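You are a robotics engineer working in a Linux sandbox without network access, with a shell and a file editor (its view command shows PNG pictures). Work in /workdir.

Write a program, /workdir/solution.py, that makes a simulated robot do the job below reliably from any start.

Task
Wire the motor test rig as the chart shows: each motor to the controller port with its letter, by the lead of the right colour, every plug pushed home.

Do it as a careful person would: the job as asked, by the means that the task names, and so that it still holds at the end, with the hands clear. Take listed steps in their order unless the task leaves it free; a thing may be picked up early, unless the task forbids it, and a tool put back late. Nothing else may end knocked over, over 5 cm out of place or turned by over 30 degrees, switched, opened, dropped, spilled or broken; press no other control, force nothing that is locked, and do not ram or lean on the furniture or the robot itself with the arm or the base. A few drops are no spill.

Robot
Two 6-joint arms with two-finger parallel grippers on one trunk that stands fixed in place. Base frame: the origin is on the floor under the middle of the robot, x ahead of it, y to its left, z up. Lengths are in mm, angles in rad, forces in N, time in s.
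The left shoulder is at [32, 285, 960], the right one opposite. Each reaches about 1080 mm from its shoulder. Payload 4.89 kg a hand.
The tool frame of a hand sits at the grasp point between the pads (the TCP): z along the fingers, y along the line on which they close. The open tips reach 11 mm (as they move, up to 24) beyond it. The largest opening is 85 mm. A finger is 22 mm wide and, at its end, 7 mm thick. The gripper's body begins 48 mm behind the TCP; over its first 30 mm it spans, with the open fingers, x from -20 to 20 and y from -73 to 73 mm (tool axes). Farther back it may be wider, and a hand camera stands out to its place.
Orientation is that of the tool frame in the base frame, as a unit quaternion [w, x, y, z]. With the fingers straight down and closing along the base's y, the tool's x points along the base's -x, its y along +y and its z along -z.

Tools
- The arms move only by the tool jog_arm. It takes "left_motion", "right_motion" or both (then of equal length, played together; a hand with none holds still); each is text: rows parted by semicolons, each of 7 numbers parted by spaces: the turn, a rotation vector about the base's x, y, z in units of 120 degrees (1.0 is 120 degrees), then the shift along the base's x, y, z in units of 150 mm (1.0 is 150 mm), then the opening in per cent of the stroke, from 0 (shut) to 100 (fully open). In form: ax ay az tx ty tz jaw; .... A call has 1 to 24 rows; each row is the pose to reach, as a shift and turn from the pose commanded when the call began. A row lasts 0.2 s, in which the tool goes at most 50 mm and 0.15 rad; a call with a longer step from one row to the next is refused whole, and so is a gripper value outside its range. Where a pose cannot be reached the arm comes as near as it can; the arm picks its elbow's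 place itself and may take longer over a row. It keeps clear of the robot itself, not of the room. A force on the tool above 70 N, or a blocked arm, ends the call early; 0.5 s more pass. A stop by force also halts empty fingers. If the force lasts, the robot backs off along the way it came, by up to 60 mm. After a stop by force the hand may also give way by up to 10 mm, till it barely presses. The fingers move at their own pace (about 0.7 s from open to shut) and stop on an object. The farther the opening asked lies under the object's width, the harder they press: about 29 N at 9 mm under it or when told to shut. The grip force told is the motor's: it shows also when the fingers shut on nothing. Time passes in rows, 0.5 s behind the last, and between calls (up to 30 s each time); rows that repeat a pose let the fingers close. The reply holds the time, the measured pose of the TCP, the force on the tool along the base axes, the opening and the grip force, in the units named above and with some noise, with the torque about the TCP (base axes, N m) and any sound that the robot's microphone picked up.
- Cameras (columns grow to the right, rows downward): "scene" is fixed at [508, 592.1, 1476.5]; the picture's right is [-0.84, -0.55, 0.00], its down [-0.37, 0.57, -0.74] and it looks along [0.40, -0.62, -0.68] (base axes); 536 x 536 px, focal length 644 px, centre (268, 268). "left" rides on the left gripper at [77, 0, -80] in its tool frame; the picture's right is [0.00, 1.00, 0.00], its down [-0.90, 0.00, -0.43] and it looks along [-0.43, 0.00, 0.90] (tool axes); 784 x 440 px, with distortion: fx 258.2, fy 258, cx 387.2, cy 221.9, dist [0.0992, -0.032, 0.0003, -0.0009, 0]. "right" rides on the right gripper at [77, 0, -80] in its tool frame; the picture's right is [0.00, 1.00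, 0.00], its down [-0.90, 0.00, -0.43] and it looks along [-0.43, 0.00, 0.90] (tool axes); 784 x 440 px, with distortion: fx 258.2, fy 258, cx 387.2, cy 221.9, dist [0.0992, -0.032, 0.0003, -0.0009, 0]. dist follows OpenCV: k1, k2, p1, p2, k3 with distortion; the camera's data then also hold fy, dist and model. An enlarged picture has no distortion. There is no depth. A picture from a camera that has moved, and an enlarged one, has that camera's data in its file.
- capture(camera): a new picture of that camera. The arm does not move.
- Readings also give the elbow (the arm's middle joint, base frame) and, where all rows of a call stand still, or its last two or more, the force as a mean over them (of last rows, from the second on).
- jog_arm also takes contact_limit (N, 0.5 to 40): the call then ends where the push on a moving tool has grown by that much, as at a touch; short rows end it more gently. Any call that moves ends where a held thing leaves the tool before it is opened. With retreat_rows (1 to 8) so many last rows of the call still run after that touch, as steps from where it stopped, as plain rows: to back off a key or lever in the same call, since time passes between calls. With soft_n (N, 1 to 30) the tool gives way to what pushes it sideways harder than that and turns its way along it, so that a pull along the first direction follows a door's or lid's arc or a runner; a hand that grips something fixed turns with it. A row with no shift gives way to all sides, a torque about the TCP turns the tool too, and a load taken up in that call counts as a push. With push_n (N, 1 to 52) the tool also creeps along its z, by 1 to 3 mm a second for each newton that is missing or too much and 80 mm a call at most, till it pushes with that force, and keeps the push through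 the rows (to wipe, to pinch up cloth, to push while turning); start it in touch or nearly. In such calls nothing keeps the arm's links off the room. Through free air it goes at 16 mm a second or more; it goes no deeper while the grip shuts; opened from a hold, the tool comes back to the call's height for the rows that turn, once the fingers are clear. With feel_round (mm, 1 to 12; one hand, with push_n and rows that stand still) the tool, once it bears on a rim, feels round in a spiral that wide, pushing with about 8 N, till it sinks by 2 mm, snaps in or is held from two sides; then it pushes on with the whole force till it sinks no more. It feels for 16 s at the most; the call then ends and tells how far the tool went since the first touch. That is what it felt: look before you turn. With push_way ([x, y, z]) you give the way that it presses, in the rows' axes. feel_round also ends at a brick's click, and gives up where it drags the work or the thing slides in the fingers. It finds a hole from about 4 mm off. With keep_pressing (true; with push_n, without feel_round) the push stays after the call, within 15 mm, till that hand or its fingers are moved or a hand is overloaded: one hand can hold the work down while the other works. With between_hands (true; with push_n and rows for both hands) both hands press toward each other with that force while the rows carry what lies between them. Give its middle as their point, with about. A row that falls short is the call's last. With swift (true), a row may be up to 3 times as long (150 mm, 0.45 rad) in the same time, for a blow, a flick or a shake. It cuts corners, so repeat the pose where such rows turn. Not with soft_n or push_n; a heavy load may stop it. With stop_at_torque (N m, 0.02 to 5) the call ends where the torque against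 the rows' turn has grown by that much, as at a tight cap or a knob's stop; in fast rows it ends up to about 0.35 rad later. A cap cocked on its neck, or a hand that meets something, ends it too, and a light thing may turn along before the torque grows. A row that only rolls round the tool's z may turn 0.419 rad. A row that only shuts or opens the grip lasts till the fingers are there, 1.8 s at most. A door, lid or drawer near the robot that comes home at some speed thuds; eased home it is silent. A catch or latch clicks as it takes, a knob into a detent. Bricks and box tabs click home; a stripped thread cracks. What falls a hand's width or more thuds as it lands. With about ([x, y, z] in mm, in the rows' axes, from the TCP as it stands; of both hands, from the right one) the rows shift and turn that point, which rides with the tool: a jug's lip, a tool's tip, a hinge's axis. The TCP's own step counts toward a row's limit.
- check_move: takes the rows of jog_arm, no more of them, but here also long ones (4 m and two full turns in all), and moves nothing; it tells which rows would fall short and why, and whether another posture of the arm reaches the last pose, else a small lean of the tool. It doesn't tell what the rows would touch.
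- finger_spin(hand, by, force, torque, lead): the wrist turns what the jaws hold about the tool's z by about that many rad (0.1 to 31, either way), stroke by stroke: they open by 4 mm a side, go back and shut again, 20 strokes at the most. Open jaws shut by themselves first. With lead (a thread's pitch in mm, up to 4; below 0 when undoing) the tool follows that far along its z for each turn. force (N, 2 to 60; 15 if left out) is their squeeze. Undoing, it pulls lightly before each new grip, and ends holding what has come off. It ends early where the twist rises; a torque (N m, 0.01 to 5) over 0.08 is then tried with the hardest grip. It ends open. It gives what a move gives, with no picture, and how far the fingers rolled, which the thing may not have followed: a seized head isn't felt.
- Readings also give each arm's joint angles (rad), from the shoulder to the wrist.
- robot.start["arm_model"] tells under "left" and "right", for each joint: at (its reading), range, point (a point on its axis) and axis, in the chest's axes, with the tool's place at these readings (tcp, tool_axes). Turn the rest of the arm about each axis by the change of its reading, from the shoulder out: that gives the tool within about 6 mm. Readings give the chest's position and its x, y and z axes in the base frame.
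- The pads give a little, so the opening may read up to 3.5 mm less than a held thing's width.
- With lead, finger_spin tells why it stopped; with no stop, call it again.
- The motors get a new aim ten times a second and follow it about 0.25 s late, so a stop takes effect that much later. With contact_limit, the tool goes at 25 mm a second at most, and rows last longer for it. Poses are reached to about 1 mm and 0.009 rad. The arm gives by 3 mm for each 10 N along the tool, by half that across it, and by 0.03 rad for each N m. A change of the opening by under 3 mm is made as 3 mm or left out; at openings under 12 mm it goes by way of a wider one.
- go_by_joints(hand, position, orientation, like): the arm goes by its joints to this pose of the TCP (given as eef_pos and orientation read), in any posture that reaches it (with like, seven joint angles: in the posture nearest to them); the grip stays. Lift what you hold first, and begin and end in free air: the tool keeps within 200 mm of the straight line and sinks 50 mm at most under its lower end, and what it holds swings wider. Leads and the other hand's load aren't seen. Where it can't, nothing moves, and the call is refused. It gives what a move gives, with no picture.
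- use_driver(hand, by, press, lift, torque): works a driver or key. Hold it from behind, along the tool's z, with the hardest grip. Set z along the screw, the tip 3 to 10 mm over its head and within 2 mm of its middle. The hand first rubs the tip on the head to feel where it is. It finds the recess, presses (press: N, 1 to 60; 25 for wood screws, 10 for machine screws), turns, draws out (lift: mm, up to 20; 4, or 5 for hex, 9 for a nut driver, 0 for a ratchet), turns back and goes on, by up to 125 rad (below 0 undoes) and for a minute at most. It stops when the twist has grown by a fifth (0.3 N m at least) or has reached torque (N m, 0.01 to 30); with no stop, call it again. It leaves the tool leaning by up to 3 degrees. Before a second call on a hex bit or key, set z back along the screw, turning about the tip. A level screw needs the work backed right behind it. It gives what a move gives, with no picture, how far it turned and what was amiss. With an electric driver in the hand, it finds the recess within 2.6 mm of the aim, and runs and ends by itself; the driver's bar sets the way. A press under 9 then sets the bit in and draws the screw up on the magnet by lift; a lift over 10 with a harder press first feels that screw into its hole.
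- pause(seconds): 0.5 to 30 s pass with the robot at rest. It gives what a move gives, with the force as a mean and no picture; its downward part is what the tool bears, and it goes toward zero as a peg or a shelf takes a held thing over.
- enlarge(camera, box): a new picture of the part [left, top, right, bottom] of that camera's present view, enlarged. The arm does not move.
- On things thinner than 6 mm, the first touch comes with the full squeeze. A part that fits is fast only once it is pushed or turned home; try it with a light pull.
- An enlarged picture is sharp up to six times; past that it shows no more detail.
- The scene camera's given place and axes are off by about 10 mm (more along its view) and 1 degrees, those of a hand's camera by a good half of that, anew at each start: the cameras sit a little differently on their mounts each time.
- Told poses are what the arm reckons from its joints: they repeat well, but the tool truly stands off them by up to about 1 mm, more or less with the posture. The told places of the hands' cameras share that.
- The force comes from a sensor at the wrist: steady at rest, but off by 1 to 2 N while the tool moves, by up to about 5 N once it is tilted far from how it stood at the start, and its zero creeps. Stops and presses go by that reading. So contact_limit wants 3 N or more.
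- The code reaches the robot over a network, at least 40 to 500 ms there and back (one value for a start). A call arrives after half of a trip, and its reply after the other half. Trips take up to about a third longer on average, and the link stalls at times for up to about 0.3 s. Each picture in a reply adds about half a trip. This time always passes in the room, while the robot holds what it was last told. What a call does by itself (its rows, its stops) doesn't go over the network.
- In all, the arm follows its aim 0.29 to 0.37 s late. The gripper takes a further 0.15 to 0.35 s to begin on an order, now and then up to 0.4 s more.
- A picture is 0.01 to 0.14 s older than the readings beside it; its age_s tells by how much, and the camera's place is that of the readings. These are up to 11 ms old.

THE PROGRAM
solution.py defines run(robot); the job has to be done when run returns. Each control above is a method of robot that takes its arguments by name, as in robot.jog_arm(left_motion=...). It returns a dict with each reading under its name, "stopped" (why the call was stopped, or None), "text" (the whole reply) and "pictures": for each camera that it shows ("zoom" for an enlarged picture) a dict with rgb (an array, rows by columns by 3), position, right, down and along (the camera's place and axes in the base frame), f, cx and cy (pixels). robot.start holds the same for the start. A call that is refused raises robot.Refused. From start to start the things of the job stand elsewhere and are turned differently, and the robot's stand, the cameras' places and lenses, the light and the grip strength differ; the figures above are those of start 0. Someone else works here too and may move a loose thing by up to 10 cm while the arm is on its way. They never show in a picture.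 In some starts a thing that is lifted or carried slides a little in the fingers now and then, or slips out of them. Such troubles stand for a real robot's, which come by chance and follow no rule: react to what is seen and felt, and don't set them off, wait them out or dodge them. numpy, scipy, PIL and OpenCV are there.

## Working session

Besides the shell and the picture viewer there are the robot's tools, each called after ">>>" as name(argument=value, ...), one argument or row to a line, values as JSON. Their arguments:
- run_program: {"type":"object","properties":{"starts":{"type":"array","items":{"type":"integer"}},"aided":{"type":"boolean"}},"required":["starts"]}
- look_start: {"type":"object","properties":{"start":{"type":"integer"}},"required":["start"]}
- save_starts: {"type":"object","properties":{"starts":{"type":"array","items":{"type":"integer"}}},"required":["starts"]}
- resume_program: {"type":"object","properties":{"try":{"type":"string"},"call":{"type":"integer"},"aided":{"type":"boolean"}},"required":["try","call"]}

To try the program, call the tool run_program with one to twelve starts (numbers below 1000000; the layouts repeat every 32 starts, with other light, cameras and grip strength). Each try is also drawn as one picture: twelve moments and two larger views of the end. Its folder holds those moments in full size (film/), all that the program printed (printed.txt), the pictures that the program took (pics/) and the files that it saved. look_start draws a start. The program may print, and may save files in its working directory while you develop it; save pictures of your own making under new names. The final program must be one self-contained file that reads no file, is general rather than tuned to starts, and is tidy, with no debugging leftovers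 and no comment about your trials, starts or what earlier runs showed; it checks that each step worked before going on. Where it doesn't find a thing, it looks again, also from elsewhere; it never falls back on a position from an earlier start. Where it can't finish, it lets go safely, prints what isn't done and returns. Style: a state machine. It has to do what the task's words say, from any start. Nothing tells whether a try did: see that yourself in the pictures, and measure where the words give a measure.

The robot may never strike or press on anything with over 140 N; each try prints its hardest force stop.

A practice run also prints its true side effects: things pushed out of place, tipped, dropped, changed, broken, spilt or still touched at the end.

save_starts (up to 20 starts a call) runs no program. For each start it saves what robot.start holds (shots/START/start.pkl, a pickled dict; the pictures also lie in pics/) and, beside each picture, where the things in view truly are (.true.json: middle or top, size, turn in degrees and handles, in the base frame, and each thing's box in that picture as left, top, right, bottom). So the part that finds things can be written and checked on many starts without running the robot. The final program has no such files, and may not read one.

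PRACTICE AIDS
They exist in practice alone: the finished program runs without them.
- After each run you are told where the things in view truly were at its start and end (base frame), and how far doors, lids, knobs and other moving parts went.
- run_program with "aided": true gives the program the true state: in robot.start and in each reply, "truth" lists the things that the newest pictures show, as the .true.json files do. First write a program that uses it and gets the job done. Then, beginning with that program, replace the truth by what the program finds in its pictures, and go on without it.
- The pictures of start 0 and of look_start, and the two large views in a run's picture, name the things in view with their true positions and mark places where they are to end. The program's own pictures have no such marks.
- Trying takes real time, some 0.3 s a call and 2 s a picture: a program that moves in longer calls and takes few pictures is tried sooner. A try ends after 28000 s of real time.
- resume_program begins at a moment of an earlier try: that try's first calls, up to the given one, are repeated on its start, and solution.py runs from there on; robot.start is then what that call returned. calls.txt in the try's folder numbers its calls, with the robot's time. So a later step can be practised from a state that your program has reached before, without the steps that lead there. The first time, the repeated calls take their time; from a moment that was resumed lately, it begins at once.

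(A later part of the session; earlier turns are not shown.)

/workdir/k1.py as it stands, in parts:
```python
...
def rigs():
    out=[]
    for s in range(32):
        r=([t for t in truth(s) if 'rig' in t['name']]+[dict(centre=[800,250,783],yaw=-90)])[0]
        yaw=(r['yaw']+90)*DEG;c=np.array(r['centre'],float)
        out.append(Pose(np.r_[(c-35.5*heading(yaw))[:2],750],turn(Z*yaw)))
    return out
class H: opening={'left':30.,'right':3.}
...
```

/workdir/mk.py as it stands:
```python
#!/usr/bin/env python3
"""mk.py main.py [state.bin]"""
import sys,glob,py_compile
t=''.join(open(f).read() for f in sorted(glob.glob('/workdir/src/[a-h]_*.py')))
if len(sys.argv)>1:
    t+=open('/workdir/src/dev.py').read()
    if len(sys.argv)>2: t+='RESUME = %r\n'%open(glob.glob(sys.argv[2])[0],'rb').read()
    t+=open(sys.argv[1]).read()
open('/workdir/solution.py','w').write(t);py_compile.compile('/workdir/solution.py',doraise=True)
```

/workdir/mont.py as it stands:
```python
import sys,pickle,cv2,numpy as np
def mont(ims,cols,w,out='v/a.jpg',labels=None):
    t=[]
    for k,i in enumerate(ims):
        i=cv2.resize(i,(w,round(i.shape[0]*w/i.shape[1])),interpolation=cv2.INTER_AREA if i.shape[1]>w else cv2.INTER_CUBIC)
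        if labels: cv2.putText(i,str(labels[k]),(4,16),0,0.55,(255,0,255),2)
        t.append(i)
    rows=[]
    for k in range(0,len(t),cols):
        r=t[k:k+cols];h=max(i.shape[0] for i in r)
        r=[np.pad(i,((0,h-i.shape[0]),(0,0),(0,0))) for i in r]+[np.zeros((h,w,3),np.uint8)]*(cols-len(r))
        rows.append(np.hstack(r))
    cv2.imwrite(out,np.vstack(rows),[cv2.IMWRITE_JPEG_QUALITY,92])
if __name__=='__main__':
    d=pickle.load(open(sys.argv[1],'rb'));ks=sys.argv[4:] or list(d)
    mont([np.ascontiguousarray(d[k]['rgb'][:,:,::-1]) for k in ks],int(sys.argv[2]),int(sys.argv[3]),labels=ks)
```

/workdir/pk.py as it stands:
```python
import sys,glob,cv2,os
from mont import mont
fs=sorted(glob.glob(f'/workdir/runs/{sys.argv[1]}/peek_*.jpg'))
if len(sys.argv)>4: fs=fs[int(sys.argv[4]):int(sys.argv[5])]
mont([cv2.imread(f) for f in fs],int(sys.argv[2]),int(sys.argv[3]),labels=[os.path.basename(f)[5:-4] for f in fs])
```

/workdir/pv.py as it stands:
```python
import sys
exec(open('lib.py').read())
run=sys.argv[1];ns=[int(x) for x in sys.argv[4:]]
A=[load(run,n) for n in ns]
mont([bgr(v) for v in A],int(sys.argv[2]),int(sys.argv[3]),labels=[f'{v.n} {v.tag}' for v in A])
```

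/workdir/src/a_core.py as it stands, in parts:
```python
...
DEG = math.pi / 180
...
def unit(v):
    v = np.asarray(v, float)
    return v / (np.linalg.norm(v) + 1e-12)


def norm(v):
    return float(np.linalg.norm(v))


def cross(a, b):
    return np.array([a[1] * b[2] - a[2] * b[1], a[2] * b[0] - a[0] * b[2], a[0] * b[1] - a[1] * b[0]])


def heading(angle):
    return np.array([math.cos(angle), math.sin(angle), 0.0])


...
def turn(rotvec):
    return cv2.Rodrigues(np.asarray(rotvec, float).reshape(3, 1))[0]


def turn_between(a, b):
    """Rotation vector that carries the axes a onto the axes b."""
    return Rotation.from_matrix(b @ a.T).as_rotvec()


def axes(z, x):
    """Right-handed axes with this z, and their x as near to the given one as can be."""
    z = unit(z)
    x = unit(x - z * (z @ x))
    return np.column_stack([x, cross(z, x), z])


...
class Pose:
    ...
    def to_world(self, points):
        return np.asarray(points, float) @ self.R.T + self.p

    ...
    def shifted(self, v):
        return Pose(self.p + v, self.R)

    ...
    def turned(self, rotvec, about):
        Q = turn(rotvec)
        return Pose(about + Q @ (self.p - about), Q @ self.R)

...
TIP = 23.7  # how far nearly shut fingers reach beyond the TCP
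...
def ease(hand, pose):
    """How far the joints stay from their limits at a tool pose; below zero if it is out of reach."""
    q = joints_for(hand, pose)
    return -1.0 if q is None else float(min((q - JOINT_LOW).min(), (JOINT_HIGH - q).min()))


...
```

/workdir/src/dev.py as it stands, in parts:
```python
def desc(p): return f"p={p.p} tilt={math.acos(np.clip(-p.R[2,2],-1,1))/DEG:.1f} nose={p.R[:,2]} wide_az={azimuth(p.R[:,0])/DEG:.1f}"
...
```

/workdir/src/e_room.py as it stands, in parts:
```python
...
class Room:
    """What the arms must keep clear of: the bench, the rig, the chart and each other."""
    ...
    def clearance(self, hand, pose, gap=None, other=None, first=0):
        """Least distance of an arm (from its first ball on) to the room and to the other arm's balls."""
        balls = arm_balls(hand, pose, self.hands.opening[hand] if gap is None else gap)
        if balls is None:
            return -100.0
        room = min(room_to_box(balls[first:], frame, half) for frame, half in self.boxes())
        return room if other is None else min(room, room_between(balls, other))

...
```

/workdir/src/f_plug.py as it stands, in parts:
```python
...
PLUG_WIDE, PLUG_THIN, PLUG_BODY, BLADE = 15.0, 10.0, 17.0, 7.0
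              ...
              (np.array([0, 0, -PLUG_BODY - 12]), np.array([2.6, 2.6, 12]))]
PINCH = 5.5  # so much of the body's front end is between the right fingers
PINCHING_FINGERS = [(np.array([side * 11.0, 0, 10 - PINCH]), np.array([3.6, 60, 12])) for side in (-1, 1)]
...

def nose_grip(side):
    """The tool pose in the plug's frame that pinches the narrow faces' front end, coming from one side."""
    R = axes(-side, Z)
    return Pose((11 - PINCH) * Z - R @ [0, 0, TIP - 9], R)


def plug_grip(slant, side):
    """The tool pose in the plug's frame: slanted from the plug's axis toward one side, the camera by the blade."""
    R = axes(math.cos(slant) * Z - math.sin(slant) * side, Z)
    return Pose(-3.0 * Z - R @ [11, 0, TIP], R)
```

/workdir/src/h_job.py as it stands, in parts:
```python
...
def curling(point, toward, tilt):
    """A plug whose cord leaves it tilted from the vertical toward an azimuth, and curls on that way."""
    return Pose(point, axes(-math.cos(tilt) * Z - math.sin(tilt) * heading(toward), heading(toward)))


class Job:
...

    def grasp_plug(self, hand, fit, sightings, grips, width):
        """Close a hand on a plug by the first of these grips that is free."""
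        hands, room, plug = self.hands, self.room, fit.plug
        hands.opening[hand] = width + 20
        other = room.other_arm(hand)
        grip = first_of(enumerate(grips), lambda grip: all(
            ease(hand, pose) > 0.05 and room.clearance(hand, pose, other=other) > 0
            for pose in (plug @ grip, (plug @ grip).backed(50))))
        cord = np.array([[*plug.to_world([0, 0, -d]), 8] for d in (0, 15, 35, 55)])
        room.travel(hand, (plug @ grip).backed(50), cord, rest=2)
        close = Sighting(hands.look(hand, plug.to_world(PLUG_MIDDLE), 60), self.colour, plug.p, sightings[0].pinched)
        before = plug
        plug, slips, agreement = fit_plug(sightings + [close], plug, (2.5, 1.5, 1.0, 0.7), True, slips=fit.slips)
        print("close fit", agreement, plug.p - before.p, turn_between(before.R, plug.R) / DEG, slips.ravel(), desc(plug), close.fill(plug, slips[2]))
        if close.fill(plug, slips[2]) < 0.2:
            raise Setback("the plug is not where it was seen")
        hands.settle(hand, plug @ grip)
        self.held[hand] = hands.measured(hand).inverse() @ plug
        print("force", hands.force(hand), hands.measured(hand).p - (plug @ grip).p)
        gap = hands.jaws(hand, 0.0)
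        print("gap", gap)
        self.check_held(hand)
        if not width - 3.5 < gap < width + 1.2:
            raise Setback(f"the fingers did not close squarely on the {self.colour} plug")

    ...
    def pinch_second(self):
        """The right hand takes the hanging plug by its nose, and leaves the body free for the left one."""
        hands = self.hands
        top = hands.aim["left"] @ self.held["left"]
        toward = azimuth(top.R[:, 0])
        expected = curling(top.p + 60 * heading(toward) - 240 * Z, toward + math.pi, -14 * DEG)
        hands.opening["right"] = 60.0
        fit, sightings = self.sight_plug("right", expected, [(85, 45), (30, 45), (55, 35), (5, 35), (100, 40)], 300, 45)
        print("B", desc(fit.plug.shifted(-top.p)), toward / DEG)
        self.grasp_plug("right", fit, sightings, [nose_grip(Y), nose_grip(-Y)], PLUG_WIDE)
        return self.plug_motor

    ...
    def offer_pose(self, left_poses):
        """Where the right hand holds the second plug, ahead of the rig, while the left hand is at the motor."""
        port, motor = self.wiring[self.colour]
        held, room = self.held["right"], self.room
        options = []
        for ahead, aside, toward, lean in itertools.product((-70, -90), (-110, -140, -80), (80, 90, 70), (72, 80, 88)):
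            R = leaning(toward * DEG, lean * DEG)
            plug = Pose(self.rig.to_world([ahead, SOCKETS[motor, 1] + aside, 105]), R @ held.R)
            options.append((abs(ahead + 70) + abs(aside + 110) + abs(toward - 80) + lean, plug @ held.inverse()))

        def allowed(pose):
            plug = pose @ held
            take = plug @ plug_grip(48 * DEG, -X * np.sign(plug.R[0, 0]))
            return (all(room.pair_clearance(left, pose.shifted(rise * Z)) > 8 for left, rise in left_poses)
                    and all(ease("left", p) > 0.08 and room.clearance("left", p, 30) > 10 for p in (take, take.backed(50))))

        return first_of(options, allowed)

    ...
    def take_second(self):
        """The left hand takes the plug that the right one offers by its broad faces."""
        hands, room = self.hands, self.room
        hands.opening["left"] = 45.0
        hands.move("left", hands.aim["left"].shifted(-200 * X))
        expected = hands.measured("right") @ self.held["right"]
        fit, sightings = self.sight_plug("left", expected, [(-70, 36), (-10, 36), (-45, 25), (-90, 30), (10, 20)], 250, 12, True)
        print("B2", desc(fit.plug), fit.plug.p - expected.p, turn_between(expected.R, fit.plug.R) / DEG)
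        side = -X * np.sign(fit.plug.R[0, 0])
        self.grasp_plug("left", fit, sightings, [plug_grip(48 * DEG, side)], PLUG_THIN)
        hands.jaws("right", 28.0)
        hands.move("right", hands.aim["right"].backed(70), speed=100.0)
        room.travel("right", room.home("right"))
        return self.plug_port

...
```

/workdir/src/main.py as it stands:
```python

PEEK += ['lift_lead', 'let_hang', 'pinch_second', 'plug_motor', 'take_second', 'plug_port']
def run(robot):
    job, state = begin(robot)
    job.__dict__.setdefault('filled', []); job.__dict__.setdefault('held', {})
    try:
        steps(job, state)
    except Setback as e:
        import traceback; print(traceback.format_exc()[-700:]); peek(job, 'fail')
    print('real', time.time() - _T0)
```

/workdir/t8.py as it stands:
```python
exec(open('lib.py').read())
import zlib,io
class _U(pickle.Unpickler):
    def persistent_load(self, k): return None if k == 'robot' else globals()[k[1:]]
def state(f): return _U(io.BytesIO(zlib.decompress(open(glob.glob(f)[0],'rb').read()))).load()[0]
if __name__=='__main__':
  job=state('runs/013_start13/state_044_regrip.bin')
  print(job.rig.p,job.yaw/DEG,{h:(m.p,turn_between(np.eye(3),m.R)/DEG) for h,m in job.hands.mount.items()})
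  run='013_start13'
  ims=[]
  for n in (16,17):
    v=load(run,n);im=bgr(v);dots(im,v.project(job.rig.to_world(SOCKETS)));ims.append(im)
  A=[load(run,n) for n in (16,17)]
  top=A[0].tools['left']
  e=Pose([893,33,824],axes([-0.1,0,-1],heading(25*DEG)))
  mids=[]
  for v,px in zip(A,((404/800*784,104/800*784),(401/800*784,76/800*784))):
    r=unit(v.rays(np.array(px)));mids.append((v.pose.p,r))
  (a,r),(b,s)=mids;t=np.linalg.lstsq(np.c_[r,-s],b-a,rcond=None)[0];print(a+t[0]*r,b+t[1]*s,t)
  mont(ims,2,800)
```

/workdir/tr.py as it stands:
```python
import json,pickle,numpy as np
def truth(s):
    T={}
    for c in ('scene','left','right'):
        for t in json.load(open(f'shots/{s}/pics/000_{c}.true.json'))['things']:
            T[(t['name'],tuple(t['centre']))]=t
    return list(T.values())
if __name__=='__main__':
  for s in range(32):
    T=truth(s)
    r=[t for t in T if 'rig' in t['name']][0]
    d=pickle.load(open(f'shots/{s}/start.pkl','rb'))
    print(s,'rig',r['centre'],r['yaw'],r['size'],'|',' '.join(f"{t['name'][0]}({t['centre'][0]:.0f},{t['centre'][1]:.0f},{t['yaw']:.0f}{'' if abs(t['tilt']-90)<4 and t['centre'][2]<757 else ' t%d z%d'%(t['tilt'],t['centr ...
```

View /workdir/v/a.jpg

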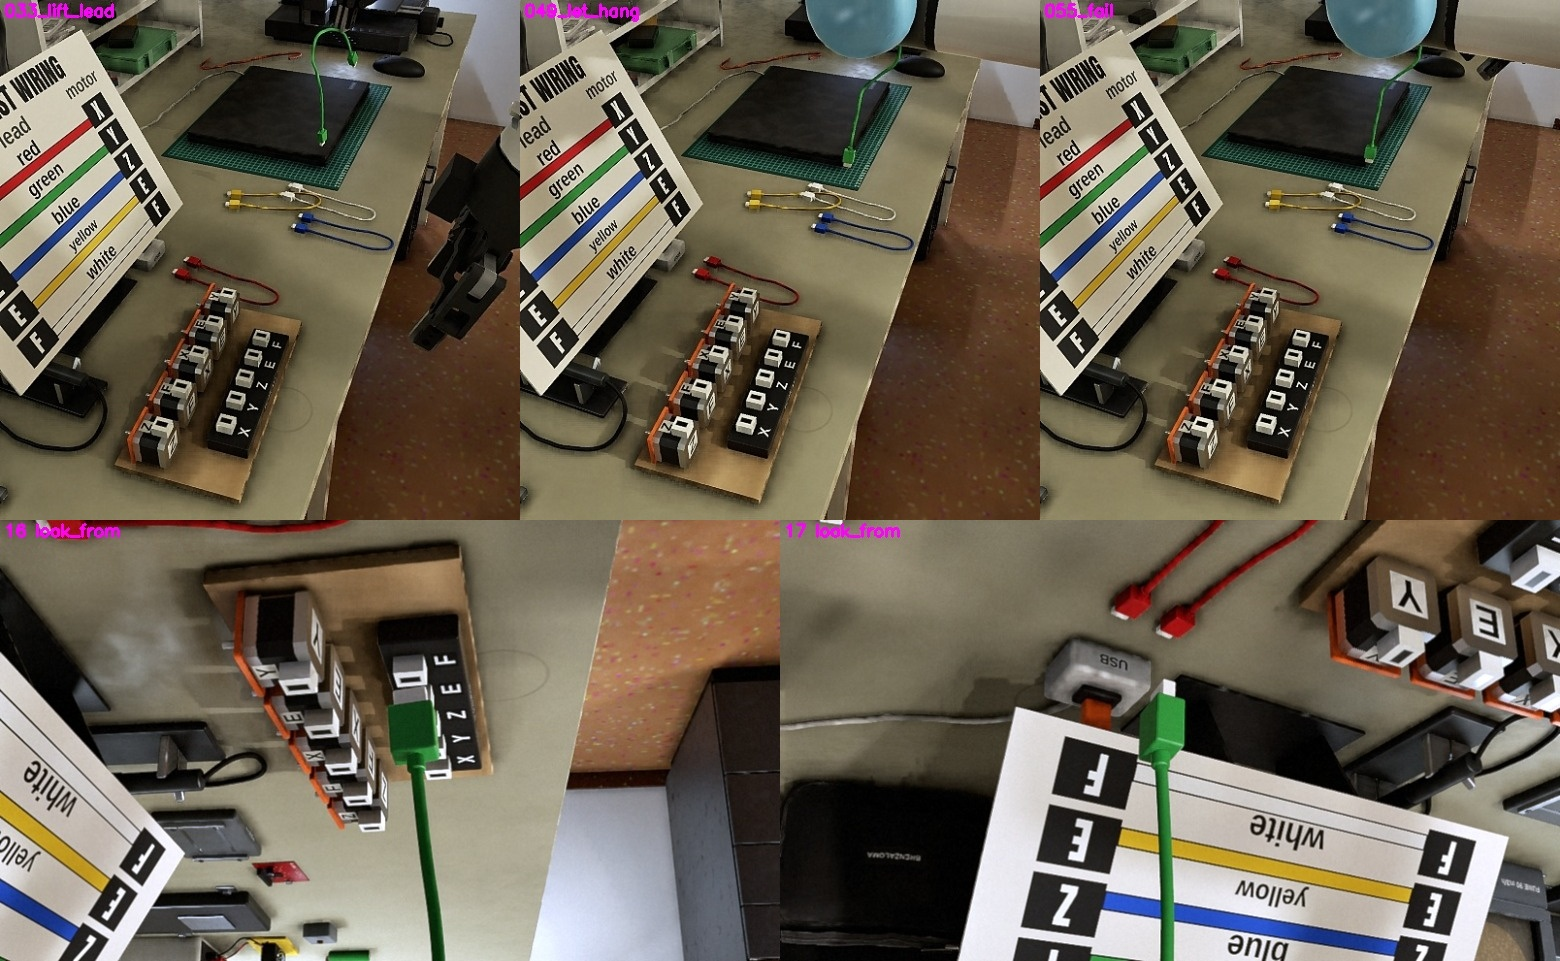

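```bash
cd /workdir && cat > k3.py <<'EOF'
exec(open('k1.py').read().split("if __name__")[0])
R=rigs()
G2=plug_grip(36*DEG,Y)
for s in (7,29,2,15):
    rig=R[s];H.opening={'left':15.,'right':35.};room=Room(H,rig);room.chart=Pose(rig.p+[300,-80,200],axes(X,-Y))
    print(s,rig.p[:2].round())
    for phi in (105,120,135):
      out=[]
      for rho in (40,50,60):
        for dx in (-30,-10):
          y=min(rig.p[1]-220,60)
          B=np.array([rig.p[0]+dx,y,750+180])
          A=curling(B-64*heading((phi+8)*DEG)+(238+(rho-50)*.6)*Z,phi*DEG,rho*DEG)
          out.append(f"{rho}/{dx}: e{ease('left',A@G2):.2f}")
      print('  ',phi,out)
    print('   right',[(h,round(ease('right',curling(B,(h-90)*DEG,-6*DEG)@nose_grip(Y)),2),round(room.clearance('right',curling(B,(h-90)*DEG,-6*DEG)@nose_grip(Y)))) for h in (0,20,40,60,70,80,90,110,120)])
EOF
python3 k3.py
```

```text
7 [861. 329.]
   105 ['40/-30: e-1.00', '40/-10: e-1.00', '50/-30: e-1.00', '50/-10: e-1.00', '60/-30: e-1.00', '60/-10: e-1.00']
   120 ['40/-30: e-1.00', '40/-10: e-1.00', '50/-30: e-1.00', '50/-10: e-1.00', '60/-30: e-1.00', '60/-10: e-1.00']
   135 ['40/-30: e-1.00', '40/-10: e-1.00', '50/-30: e0.27', '50/-10: e0.06', '60/-30: e0.18', '60/-10: e0.18']
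   right [(0, 0.39, 41), (20, 0.68, 40), (40, 0.67, 26), (60, 0.45, 20), (70, 0.24, 20), (80, 0.05, 20), (90, -1.0, -100), (110, -1.0, -100), (120, -1.0, -100)]
29 [816. 176.]
   105 ['40/-30: e-1.00', '40/-10: e-1.00', '50/-30: e-1.00', '50/-10: e-1.00', '60/-30: e-1.00', '60/-10: e-1.00']
   120 ['40/-30: e-1.00', '40/-10: e-1.00', '50/-30: e-1.00', '50/-10: e-1.00', '60/-30: e0.15', '60/-10: e-1.00']
   135 ['40/-30: e0.07', '40/-10: e-1.00', '50/-30: e0.33', '50/-10: e0.28', '60/-30: e0.23', '60/-10: e0.23']
   right [(0, 0.49, 49), (20, 0.45, 51), (40, 0.47, 34), (60, 0.31, 20), (70, 0.1, 20), (80, -1.0, -100), (90, -1.0, -100), (110, -1.0, -100), (120, -1.0, -100)]
2 [671. 216.]
   105 ['40/-30: e-1.00', '40/-10: e-1.00', '50/-30: e-1.00', '50/-10: e-1.00', '60/-30: e0.10', '60/-10: e0.11']
   120 ['40/-30: e0.26', '40/-10: e0.25', '50/-30: e0.18', '50/-10: e0.17', '60/-30: e0.10', '60/-10: e0.09']
   135 ['40/-30: e0.43', '40/-10: e0.43', '50/-30: e0.33', '50/-10: e0.32', '60/-30: e0.22', '60/-10: e0.22']
   right [(0, 0.3, 36), (20, 0.24, 37), (40, 0.21, 26), (60, 0.29, 20), (70, 0.18, 20), (80, -1.0, -100), (90, -1.0, -100), (110, -1.0, -100), (120, -1.0, -100)]
15 [771. 161.]
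   105 ['40/-30: e-1.00', '40/-10: e-1.00', '50/-30: e-1.00', '50/-10: e-1.00', '60/-30: e-1.00', '60/-10: e-1.00']
   120 ['40/-30: e-1.00', '40/-10: e-1.00', '50/-30: e0.23', '50/-10: e-1.00', '60/-30: e0.17', '60/-10: e0.17']
   135 ['40/-30: e0.41', '40/-10: e0.26', '50/-30: e0.34', '50/-10: e0.34', '60/-30: e0.25', '60/-10: e0.25']
   right [(0, 0.43, 49), (20, 0.35, 51), (40, 0.36, 35), (60, 0.28, 20), (70, 0.07, 20), (80, -1.0, -100), (90, -1.0, -100), (110, -1.0, -100), (120, -1.0, -100)]
```

```bash
cd /workdir && python3 k1.py
```

```text
[(763, 173, 8), (789, 202, -10), (670, 215, -1), (774, 183, 5), (755, 289, 4), (818, 236, -8), (775, 165, -8), (860, 329, -4), (680, 228, 10), (808, 262, 0), (750, 213, -3), (832, 272, 0), (795, 279, -12), (842, 334, 4), (728, 235, 12), (770, 160, -14), (701, 233, 0), (684, 227, -16), (791, 285, -10), (829, 261, -7), (835, 255, 10), (771, 351, 12), (771, 319, 1), (764, 250, 0), (685, 304, -6), (787, 313, 2), (775, 293, 4), (782, 336, 16), (732, 201, -3), (815, 176, 1), (820, 195, -6), (776, 164, 10)]
7 [861. 329.] 5 {}
7 [861. 329.] 6 {}
7 [861. 329.] 7 {0: (90, 100), 10: (100, 100), 20: (110, 110)}
7 [861. 329.] 9 {0: (90, 110), 10: (100, 120), 20: (110, 120), 30: (120, 120)}
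13 [843. 335.] 5 {}
13 [843. 335.] 6 {}
13 [843. 335.] 7 {0: (90, 100), 10: (100, 110), 20: (110, 110)}
13 [843. 335.] 9 {0: (90, 110), 10: (100, 120), 20: (110, 120), 30: (120, 120)}
21 [771. 351.] 5 {10: (100, 100)}
21 [771. 351.] 6 {0: (90, 100), 10: (100, 110), 20: (110, 110), 30: (120, 120)}
21 [771. 351.] 7 {0: (90, 110), 10: (100, 120), 20: (110, 120), 30: (120, 120)}
21 [771. 351.] 9 {0: (90, 120), 10: (100, 120), 20: (110, 120), 30: (120, 120)}
27 [783. 336.] 5 {0: (90, 90), 10: (100, 100), 20: (110, 110)}
27 [783. 336.] 6 {0: (90, 100), 10: (100, 110), 20: (110, 110), 30: (120, 120)}
27 [783. 336.] 7 {0: (90, 110), 10: (100, 120), 20: (110, 120), 30: (120, 120)}
27 [783. 336.] 9 {0: (90, 120), 10: (100, 120), 20: (110, 120), 30: (120, 120)}
2 [671. 216.] 5 {0: (90, 120), 10: (100, 120), 20: (110, 120), 30: (120, 120)}
2 [671. 216.] 6 {0: (90, 120), 10: (100, 120), 20: (110, 120), 30: (120, 120)}
2 [671. 216.] 7 {0: (90, 120), 10: (100, 120), 20: (110, 120), 30: (120, 120)}
2 [671. 216.] 9 {0: (90, 120), 10: (100, 120), 20: (110, 120), 30: (120, 120)}
15 [771. 161.] 5 {0: (90, 120), 10: (100, 120), 20: (110, 120), 30: (120, 120)}
15 [771. 161.] 6 {0: (90, 120), 10: (100, 120), 20: (110, 120), 30: (120, 120)}
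15 [771. 161.] 7 {0: (90, 120), 10: (100, 120), 20: (110, 120), 30: (120, 120)}
15 [771. 161.] 9 {0: (90, 120), 10: (100, 120), 20: (110, 120), 30: (120, 120)}
```

```bash
cd /workdir && python3 - <<'EOF'
t=open('src/f_plug.py').read()
a=t.index("def nose_grip(side):")
t=t[:a]+'''def nose_grip(slant, side):
    """The tool pose in the plug's frame that pinches the narrow faces' front end, from one side and a little above."""
    R = axes(math.sin(slant) * Z - math.cos(slant) * side, Z)
    return Pose(-PINCH * Z - R @ [-11, 0, TIP - 9], R)


def plug_grip(slant, side, short=3.0):
    """The tool pose in the plug's frame: slanted from the plug's axis toward one side, the camera by the blade.

    The fingers' foremost corners stay short of the body's front face by so many mm.
    """
    R = axes(math.cos(slant) * Z - math.sin(slant) * side, Z)
    return Pose(-short * Z - R @ [11, 0, TIP], R)
'''
t=t.replace("PINCH = 5.5 ","PINCH = 4.5 ")
open('src/f_plug.py','w').write(t)
t=open('src/h_job.py').read()
t=t.replace("[nose_grip(Y), nose_grip(-Y)]","[nose_grip(slant * DEG, side) for slant in (12, 17, 22) for side in (Y, -Y)]")
t=t.replace("def grasp_plug(self, hand, fit, sightings, grips, width):","def grasp_plug(self, hand, fit, sightings, grips, width, play=20):")
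t=t.replace("hands.opening[hand] = width + 20","hands.opening[hand] = width + play")
t=t.replace("room.clearance(hand, pose, other=other) > 0\n","room.clearance(hand, pose, other=other) > -8 * sightings[0].pinched\n")
t=t.replace("[plug_grip(48 * DEG, side)], PLUG_THIN)","[plug_grip(48 * DEG, side, 4.5)], PLUG_THIN, 11)")
t=t.replace("(80, 90, 70), (72, 80, 88))","(80, 90, 70), (68, 76, 84))")
open('src/h_job.py','w').write(t)
EOF
./mk.py src/main.py runs/021_start13/state_049_pinch_second.bin
```

```text
(no output)
```

>>> resume_program(
  try="021_start13",
  call=49,
)

```text
start 13: the program ran to its end; ended at 212 s after 47 calls; force stops 0; side effects: mr green lead in is still touched; picture: runs/022_start13/film.png
truly, at the start (base frame, mm): red lead middle [933.0, 142.0, 752.0]; red plug middle [1026.0, 148.0, 755.0], turned -6.0 degrees; red plug middle [1022.0, 114.0, 755.0], turned 8.0 degrees; green lead middle [932.0, 48.0, 752.0]; green plug middle [1021.0, 78.0, 755.0], turned 1.0 degrees; green plug middle [1026.0, 44.0, 755.0], turned 14.0 degrees; blue lead middle [798.0, -48.0, 752.0]; blue plug middle [890.0, -35.0, 755.0], turned -6.0 degrees; blue plug middle [889.0, -69.0, 755.0], turned 4.0 degrees; yellow lead middle [943.0, -106.0, 753.0]; yellow plug middle [1024.0, -61.0, 755.0], turned -162.0 degrees; yellow plug middle [1034.0, -93.0, 755.0], turned 167.0 degrees; white lead middle [848.0, -126.0, 752.0]; white plug middle [942.0, -122.0, 755.0], turned -11.0 degrees; white plug middle [937.0, -155.0, 755.0], turned 1.0 degrees; motor test rig middle [878.0, 337.0, 783.0], turned -86.0 degrees
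truly, at the end (base frame, mm): red lead middle [933.0, 142.0, 752.0]; red plug middle [1026.0, 148.0, 755.0], turned -6.0 degrees; red plug middle [1022.0, 114.0, 755.0], turned 8.0 degrees; green lead middle [843.0, 284.0, 877.0]; green plug middle [910.0, 226.0, 822.0], turned 93.0 degrees; green plug middle [839.0, 371.0, 799.0], turned 94.0 degrees; blue lead middle [798.0, -48.0, 752.0]; blue plug middle [890.0, -34.0, 755.0], turned -125.0 degrees; blue plug middle [889.0, -69.0, 755.0], turned 4.0 degrees; yellow lead middle [943.0, -106.0, 753.0]; yellow plug middle [1024.0, -61.0, 755.0], turned -162.0 degrees; yellow plug middle [1034.0, -93.0, 755.0], turned 167.0 degrees; white lead middle [848.0, -126.0, 752.0]; white plug middle [942.0, -122.0, 755.0], turned -11.0 degrees; white plug middle [937.0, -155.0, 755.0], turned 1.0 degrees; motor test rig middle [878.0, 337.0, 783.0], turned -86.0 degrees
resumed pinch_second [0.  0.2 0.3] [-0.1  0.2 -0.1]
-- pinch_second green call 49 pic 16 t 103.2
plug fit 1.4483887401332167 (0.776578098248413, array([ 0.05,  0.16, -0.04, -0.13]))
B p=[ -62.46   23.35 -237.71] tilt=4.4 nose=[ 0.06  0.04 -1.  ] wide_az=5.3 150.00000000000003
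close fit 0.7450023211042258 [0.24 0.01 0.15] [-0.02 -0.01  0.09] [ 0.31  0.01  0.08 -0.37 -0.52  0.25] p=[829.83  33.35 940.49] tilt=4.4 nose=[ 0.06  0.04 -1.  ] wide_az=5.3 0.8209009766578674
force [-4.2 -1.4  0.1] [-0.44  0.3   0.05]
gap 14.7
held 0.6752763793233052 [ 0.47 -2.2  -0.21] [ 0.15 -0.09 -0.03]
-- plug_motor green call 61 pic 20 t 128.6
rig [-0.26 -0.32  0.  ] 0.0 [9]
True
held 0.4545521016724926 [ 0.52  0.91 -0.52] [ 0.02 -0.01 -0.09]
before [1.1 0.8 0.8]
pushed [ 0.53 -0.11  0.08] [-2.8  0.   5.1] ['the left tool went since the first touch: [0.6, 0.2, -5.9]', 'heard: snap', 'stopped in row 3 (left hand): it sank and bears again, or is held from']
backed False [0.2 0.7 0.5]
-- take_second green call 73 pic 23 t 158.5
plug fit 1.5772048646946624 (0.8521090561886504, array([ 0.03, -0.03, -0.04,  0.  ]))
B2 p=[789.   105.92 852.72] tilt=2.0 nose=[-0.03  0.   -1.  ] wide_az=-9.6 [-0.23 -0.16 -0.07] [0.04 1.91 0.41]
close fit 0.7741663301495783 [-1.39 -0.04  1.05] [-0.12  3.06  0.34] [-0.1   0.11  0.03 -0.14  0.06  0.11] p=[787.61 105.88 853.76] tilt=5.0 nose=[-0.09  0.   -1.  ] wide_az=-9.3 0.5259389877319336
force [-0.1  0.1  0.2] [ 0.77 -0.09 -0.57]
gap 10.2
held 0.4654939004276357 [-0.26 -1.04 -1.66] [-0.07 -0.01  0.01]
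-- plug_port green call 88 pic 27 t 188.2
rig [-0.48  0.29  0.  ] 0.022198683089144664 [0 2 3 4 5 8]
False
held 0.6015773962859772 [ 1.34 -0.27  1.42] [ 0.09 -0.08 -0.04]
before [-0.1 -0.3  0.4]
pushed [-1.62 -0.29  2.2 ] [-0.2 -0.3  3.3] ['the left tool went since the first touch: [-3.8, -1.1, -6.0]', 'stopped in row 3 (left hand): it sank and bears again, or is held from']
Traceback (most recent call last):
  File "solution.py", line 1568, in run
    steps(job, state)
    ~~~~~^^^^^^^^^^^^
  File "solution.py", line 1557, in steps
    state = state()
  File "solution.py", line 1450, in plug_port
    self.push_home(port)
    ~~~~~~~~~~~~~~^^^^^^
  File "solution.py", line 1402, in push_home
    raise Setback("the plug did not snap home")
<run_path>.Setback: the plug did not snap home

real 284.7233741283417
```

```bash
cd /workdir && python3 pk.py 022_start13 4 440 && cp v/a.jpg v/b.jpg && python3 pv.py 022_start13 4 440 18 19 20 21 22 23 24 25 26 27 28 && python3 -c "
import cv2,numpy as np
a=cv2.imread('v/a.jpg');b=cv2.imread('v/b.jpg');cv2.imwrite('v/a.jpg',np.vstack([b,a]))"; tail -12 runs/022_start13/moves.txt | cut -c1-330
```

```text
#79 171.5 rt207 go<move<travel<grasp_plug left 5 [744.4 113.6 916.3] [744.9 114.2 914.7] F [-0.1  0.3  0.9] gap 20.8   
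#81 175.2 rt212 go<move<settle<grasp_plug left 8 [780.  107.5 883.1] [780.8 107.4 882.5] F [0.  0.1 0.4] gap 20.8   
#82 177.0 rt214 go<move<settle<grasp_plug left 3 [779.3 107.6 883.6] [780.8 107.4 882.5] F [-0.1  0.1  0.2] gap 20.8   
#83 179.5 rt218 jaws<grasp_plug<take_second<steps left 3 [779.3 107.6 883.6] [779.5 107.9 882.5] F [-0.1  0.   0.9] gap 10.2   
#85 182.4 rt223 jaws<take_second<steps<run right 3 [785.3  89.3 853. ] [785.9  88.8 852.6] F [-4.9 -1.5  0. ] gap 27.5   
#86 184.5 rt226 go<move<take_second<steps right 5 [774.1  25.4 879.2] [774.6  24.7 879. ] F [-5.3 -1.  -0.4] gap 27.5   
#87 188.2 rt231 go<move<travel<take_second right 13 [ 641.8 -300.  1038.1] [ 642.  -300.7 1038.1] F [-0.1 -0.4  0.7] gap 27.5   
#89 193.5 rt243 go<move<plug_port<steps left 17 [769.7 370.2 880.1] [770.2 370.7 879. ] F [-0.6 -0.1  0.2] gap 9.9   
#91 196.8 rt251 go<move<plug_port<steps left 7 [829.2 370.5 845.1] [829.7 370.1 843.8] F [-0.3  0.3  0.7] gap 9.9   
#93 199.6 rt258 go<move<settle<push_home left 4 [829.2 370.5 830.1] [830.  370.5 829. ] F [-0.1  0.2  0.1] gap 9.9   
#94 201.4 rt262 go<move<settle<push_home left 3 [828.4 370.6 831.2] [829.7 371.2 830. ] F [-0.1 -0.3  0.4] gap 9.9   
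#95 210.9 rt283 push_home<plug_port<steps<run left 3 [828.4 370.6 831.2] [825.8 369.9 821.6] F [-0.2 -0.3  3.3] gap 9.9 {'push_n': 35, 'push_way': [0, 0, -1], 'feel_round': 5} stopped in row 3 (left hand): it sank and bears again, or is held from two sides; the commanded pose is now the measured one ['the left tool went since th
```

View /workdir/v/a.jpg

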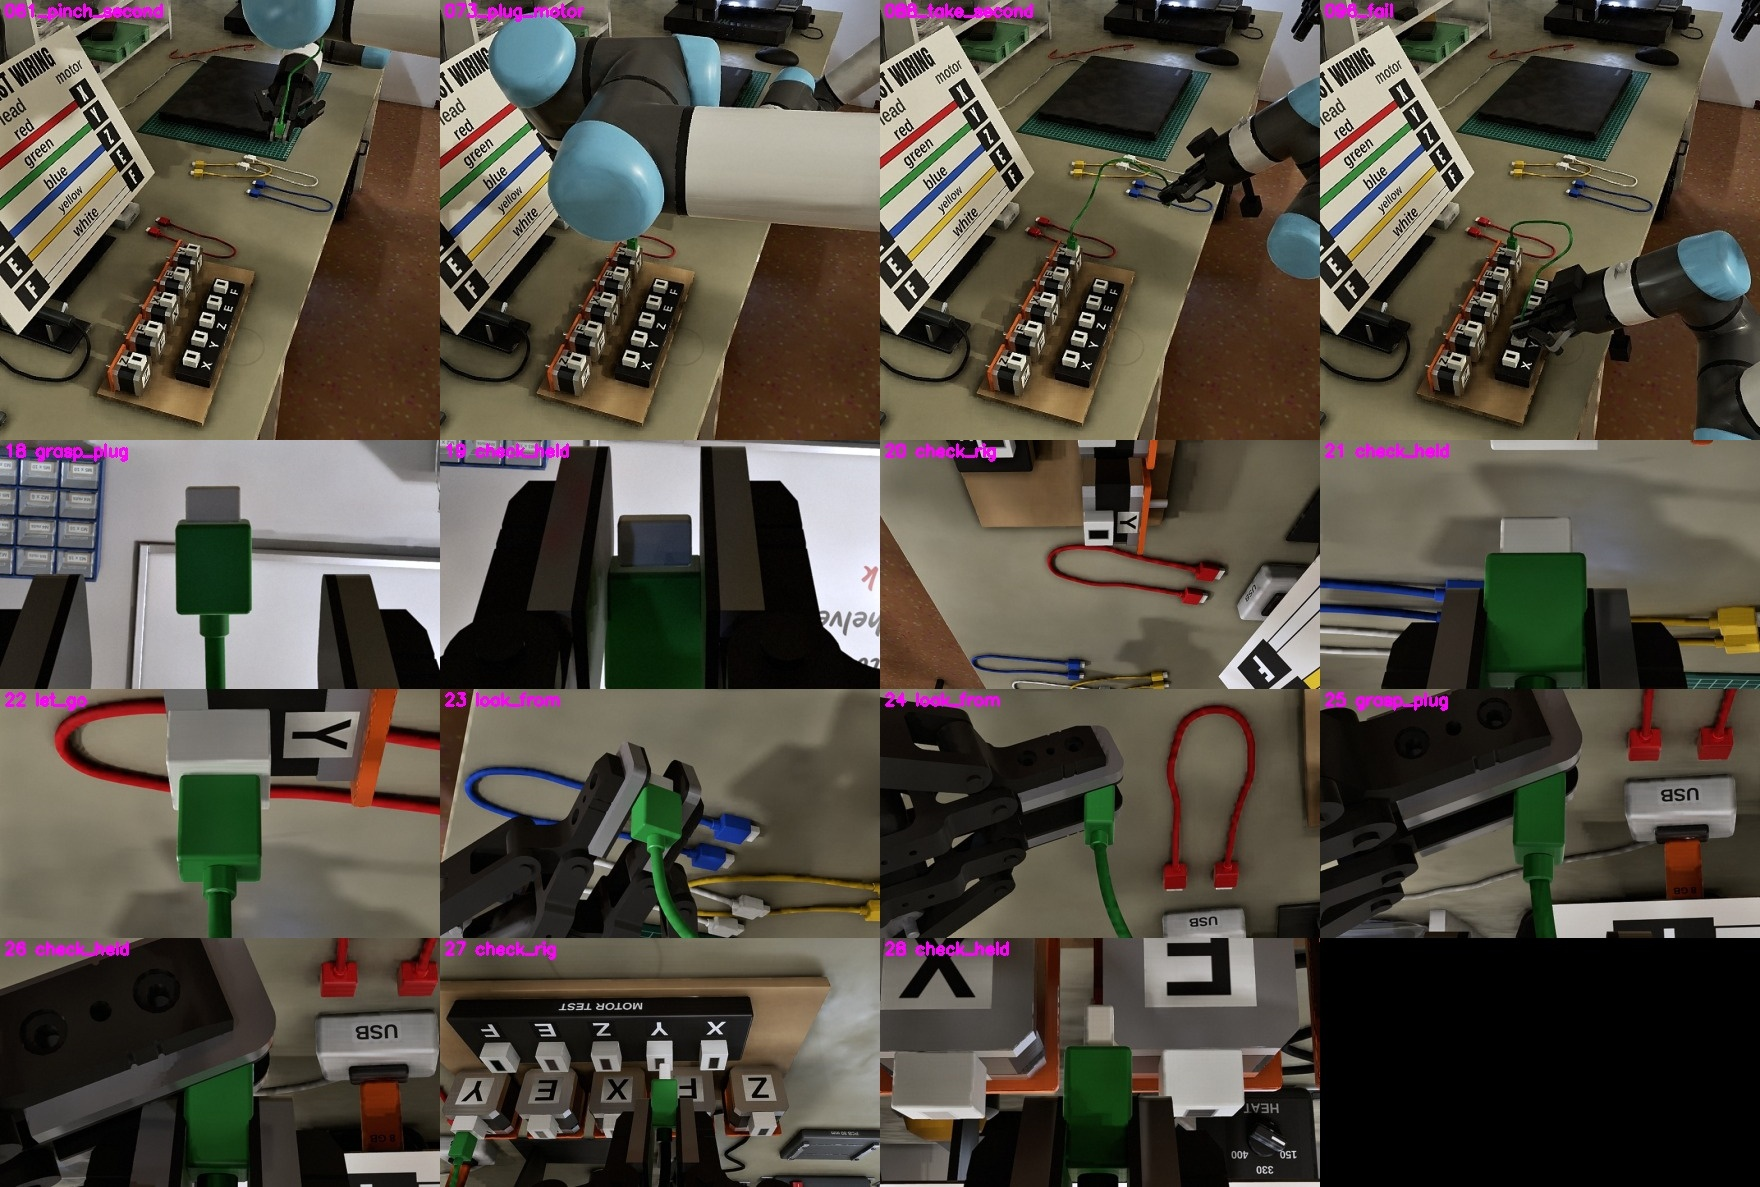

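```bash
cd /workdir && cat > rod.py <<'EOF'
exec(open('t8.py').read().split("if __name__")[0])
N=20
def sk(v):
    S=np.zeros(v.shape+(3,));S[...,0,1]=-v[...,2];S[...,0,2]=v[...,1];S[...,1,2]=-v[...,0];return S-np.swapaxes(S,-1,-2)
def ex(v):
    t=np.linalg.norm(v,axis=-1)[...,None,None]+1e-9;S=sk(v);S2=S@S
    return np.eye(3)+np.sin(t)/t*S+(1-np.cos(t))/t**2*S2, np.eye(3)-(1-np.cos(t))/t**2*S+(t-np.sin(t))/t**3*S2
class Rod:
    def __init__(s,L=290,lg=55,mp=90,r=1.0,al=1.0,wid=30,tot=200):
        s.L,s.mp=L,mp;s.h=L/N;u=np.arange(N+1)*s.h-L/2
        g=np.exp(-.5*(u/wid)**2);e=np.exp(-.5*((abs(u)-L/2)/50)**2)
        k=g/g.sum()*tot*DEG-e/e.sum()*(tot-180)*DEG
        s.Q0=ex(np.c_[0*k,al*k,0*k])[0];s.K=lg**3/s.h*np.array([1,1,r]);s.d=np.zeros((N+1,3));s.lam=np.zeros(6)
    def fk(s,d,A):
        E,J=ex(d);R=np.broadcast_to(A.R@np.diag([1,-1,-1.]),d.shape[:-2]+(3,3));Rs=[]
        M=s.Q0@E
        for i in range(N+1): R=R@M[...,i,:,:];Rs.append(R)
        Rs=np.stack(Rs,-3);ln=np.r_[np.full(N,s.h),20.]
        P=A.to_world([0,0,-20])+np.concatenate([np.zeros(d.shape[:-2]+(1,3)),np.cumsum(Rs[...,2]*ln[:,None],-2)],-2)
        return P,Rs,J
    def grad(s,d,A,lam):
        P,Rs,J=s.fk(d,A);m=np.r_[np.full(N,s.h),s.mp];c=(P[...,1:,:]+P[...,:-1,:])/2
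        mc=np.cumsum((c*m[:,None])[...,::-1,:],-2)[...,::-1,:];ms=np.cumsum(m[::-1])[::-1]
        tau=np.cross(mc-ms[:,None]*P[...,:-1,:],-Z)+np.cross(P[...,-1:,:]-P[...,:-1,:],lam[:3])+lam[3:]*50
        return s.K*d-np.einsum('...ji,...j->...i',Rs@J,tau)
    def solve(s,A,B=None,it=60):
        n=3*(N+1)
        if B is None: s.lam=np.zeros(6)
        for _ in range(it):
            D=s.d+np.r_[np.zeros((1,n)),1e-5*np.eye(n)].reshape(-1,N+1,3);G=s.grad(D,A,s.lam).reshape(-1,n)
            g=G[0];Hh=(G[1:]-g)/1e-5;Hh=(Hh+Hh.T)/2;p0=np.zeros(n);Zn=np.eye(n)
            if B is not None:
                P,Rs,J=s.fk(s.d,A);W=Rs@J
                C=np.concatenate([-sk(P[-1]-P[:-1])@W,50*W],1).transpose(1,0,2).reshape(6,n)
                c=np.r_[B.p-P[-1],50*turn_between(Rs[-1],B.R)];p0=np.linalg.pinv(C)@c;Zn=np.linalg.svd(C)[2][6:].T
            w,V=np.linalg.eigh(Zn.T@Hh@Zn);s.w=w[0]/s.K[0];w=np.maximum(abs(w),.01*s.K[0])
            p=p0-Zn@V@((V.T@Zn.T@(g+Hh@p0))/w);f=min(1,.06/(abs(p).max()+1e-12))
            if B is not None: s.lam=s.lam+np.linalg.lstsq(C.T,g+f*Hh@p,rcond=None)[0]
            s.d=s.d+f*p.reshape(-1,3)
            if abs(p).max()<2e-4:
                if s.w>0: break
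                s.d+=.02*(Zn@V[:,0]).reshape(-1,3)
        s.P,Rs,_=s.fk(s.d,A);return Pose(s.P[-1],Rs[-1])
    def hang(s,A,bias=np.zeros(3)):
        s.d=np.zeros((N+1,3));top=Pose(A.p,axes(Z,A.R[:,0]-0))
        a=unit(-A.R[:,2]*[1,1,0]+bias);ang=math.acos(A.R[2,2]);ax=cross(Z,-a)
        for f in np.linspace(1,0,8): B=s.solve(A.turned(-ax*ang*f*(1 if True else -1),A.p))
        return B
def data():
    out=[]
    for run,c,p,nose,az in (('018',46,[49.34,-48.36,-269.36],[.21,.17,-.96],35.7),('019',46,[21.19,-54.42,-256.98],[.34,.35,-.87],50.8)):
        j=state(f'runs/{run}_start13/state_0{c}_pinch_second.bin');T=j.hands.aim['left'];A=T@j.held['left']@Pose(np.zeros(3),turn(Z*math.pi))
        out.append((A,Pose(T.p+p,axes(np.array(nose),heading(az*DEG)))))
    j=state('runs/021_start13/state_049_pinch_second.bin');A=j.hands.aim['left']@j.held['left']
    out.append((A,Pose(A.p+[-62.4,23.3,-237.7],axes(np.array([.065,.04,-1]),heading(5.2*DEG)))))
    return out
if __name__=='__main__':
    D=data()
    for A,B in D: print('A',desc(A),'\n  B',desc(B.shifted(-A.p)))
    for kw in (dict(),dict(lg=40),dict(lg=40,mp=30),dict(lg=50,al=.4),dict(lg=60,al=.3,mp=40)):
        r=Rod(**kw);print(kw)
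        for A,B in D: print('   ',desc(r.hang(A).shifted(-A.p)),round(r.w,3))
EOF
time python3 rod.py
```

```text
A p=[ 839.88   42.59 1119.36] tilt=18.2 nose=[-0.18  0.26 -0.95] wide_az=35.1 
  B p=[  51.51  -50.95 -240.66] tilt=15.7 nose=[ 0.21  0.17 -0.96] wide_az=35.4
A p=[ 791.41  120.2  1119.03] tilt=32.2 nose=[-0.02  0.53 -0.85] wide_az=2.1 
  B p=[  21.84  -64.62 -229.95] tilt=29.3 nose=[ 0.34  0.35 -0.87] wide_az=52.4
A p=[ 892.06   10.   1178.06] tilt=50.0 nose=[ 0.66 -0.38 -0.64] wide_az=150.0 
  B p=[ -62.4   23.3 -237.7] tilt=4.4 nose=[ 0.06  0.04 -1.  ] wide_az=5.1
{}
    p=[  30.6   -37.62 -262.86] tilt=0.5 nose=[-0.01 -0.   -1.  ] wide_az=19.2 0.151
    p=[   8.63  -48.81 -268.67] tilt=0.5 nose=[-0.01  0.   -1.  ] wide_az=-5.5 0.259
    p=[ -33.54   19.36 -275.51] tilt=0.5 nose=[-0.01  0.   -1.  ] wide_az=-30.0 0.366
{'lg': 40}
    p=[  16.14  -23.43 -280.76] tilt=2.4 nose=[-0.04 -0.01 -1.  ] wide_az=15.1 0.141
    p=[   2.63  -30.83 -284.39] tilt=2.4 nose=[-0.04  0.01 -1.  ] wide_az=-9.4 0.248
    p=[ -25.67   14.82 -290.07] tilt=2.4 nose=[-0.04  0.02 -1.  ] wide_az=-30.0 0.357
{'lg': 40, 'mp': 30}
    p=[  21.06  -25.12 -277.81] tilt=2.3 nose=[-0.04 -0.01 -1.  ] wide_az=14.7 0.144
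    p=[   6.26  -34.19 -281.77] tilt=2.3 nose=[-0.04  0.01 -1.  ] wide_az=-9.6 0.25
    p=[ -24.45   14.11 -287.73] tilt=2.3 nose=[-0.03  0.02 -1.  ] wide_az=-30.0 0.359
{'lg': 50, 'al': 0.4}
    p=[  23.44  -32.21 -273.13] tilt=0.7 nose=[-0.01 -0.01 -1.  ] wide_az=27.1 0.147
    p=[   3.3   -41.7  -278.24] tilt=0.7 nose=[-0.01  0.   -1.  ] wide_az=-2.3 0.255
    p=[ -34.83   20.11 -285.39] tilt=0.7 nose=[-0.01  0.01 -1.  ] wide_az=-30.0 0.378
{'lg': 60, 'al': 0.3, 'mp': 40}
    p=[  38.38  -43.86 -258.9 ] tilt=1.9 nose=[ 0.03  0.02 -1.  ] wide_az=34.1 0.151
    p=[   9.05  -58.79 -266.22] tilt=1.9 nose=[ 0.03 -0.   -1.  ] wide_az=2.3 0.261
    p=[ -44.57   25.74 -275.16] tilt=1.8 nose=[ 0.03 -0.02 -1.  ] wide_az=-30.0 0.388
real	0m1.594s
user	0m1.652s
sys	0m0.085s
```

```bash
cd /workdir && cat > rod2.py <<'EOF'
exec(open('rod.py').read().split("if __name__=='__main__':\n    D")[0])
D=data()
def res(x,show=False):
    r=Rod(L=x[0],lg=x[1],mp=x[2],r=x[3],al=x[4],wid=x[5],tot=x[6]);o=[]
    for A,B in D:
        M=r.hang(A);o+=[*(M.p-B.p),*(turn_between(M.R,B.R)/DEG*[1,1,.4])]
        if show: print('   ',desc(M.shifted(-A.p)),round(r.w,3))
    return np.array(o)
for x0 in ([280,70,20,1,1,60,180],[280,60,10,.3,.5,150,180],[280,80,60,1,1,25,220]):
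    f=least_squares(res,x0,bounds=([240,30,0,.05,0,12,100],[320,150,300,3,2.5,400,300]),diff_step=1e-2,x_scale=[10,10,20,.3,.3,20,20],max_nfev=25)
    print(f.x,f.cost);res(f.x,True)
EOF
time python3 rod2.py
```

```text
[287.78  72.43   5.05   0.36   0.39  59.34 300.  ] 727.3078649362795
    p=[  52.68  -50.63 -226.11] tilt=9.8 nose=[ 0.11  0.13 -0.99] wide_az=66.2 0.135
    p=[  22.27  -70.14 -236.82] tilt=10.0 nose=[ 0.16  0.06 -0.98] wide_az=35.9 0.172
    p=[ -47.06   27.17 -245.35] tilt=9.0 nose=[ 0.14 -0.08 -0.99] wide_az=-30.0 0.187
[286.78  71.88   3.51   0.35   0.38  59.24 300.  ] 727.2578881845261
    p=[  52.73  -50.51 -226.06] tilt=9.8 nose=[ 0.11  0.13 -0.99] wide_az=66.0 0.133
    p=[  22.23  -70.11 -236.71] tilt=9.9 nose=[ 0.16  0.06 -0.99] wide_az=35.6 0.169
    p=[ -47.1    27.19 -245.44] tilt=9.0 nose=[ 0.14 -0.08 -0.99] wide_az=-30.0 0.184
[288.38  72.8    6.55   0.36   0.4   59.6  299.97] 727.3854633399246
    p=[  52.67  -50.68 -226.15] tilt=9.8 nose=[ 0.11  0.13 -0.99] wide_az=66.2 0.137
    p=[  22.29  -70.17 -236.89] tilt=9.9 nose=[ 0.16  0.06 -0.98] wide_az=36.0 0.176
    p=[ -47.04   27.16 -245.26] tilt=9.0 nose=[ 0.14 -0.08 -0.99] wide_az=-30.0 0.191
real	0m54.850s
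user	0m54.023s
sys	0m0.172s
```

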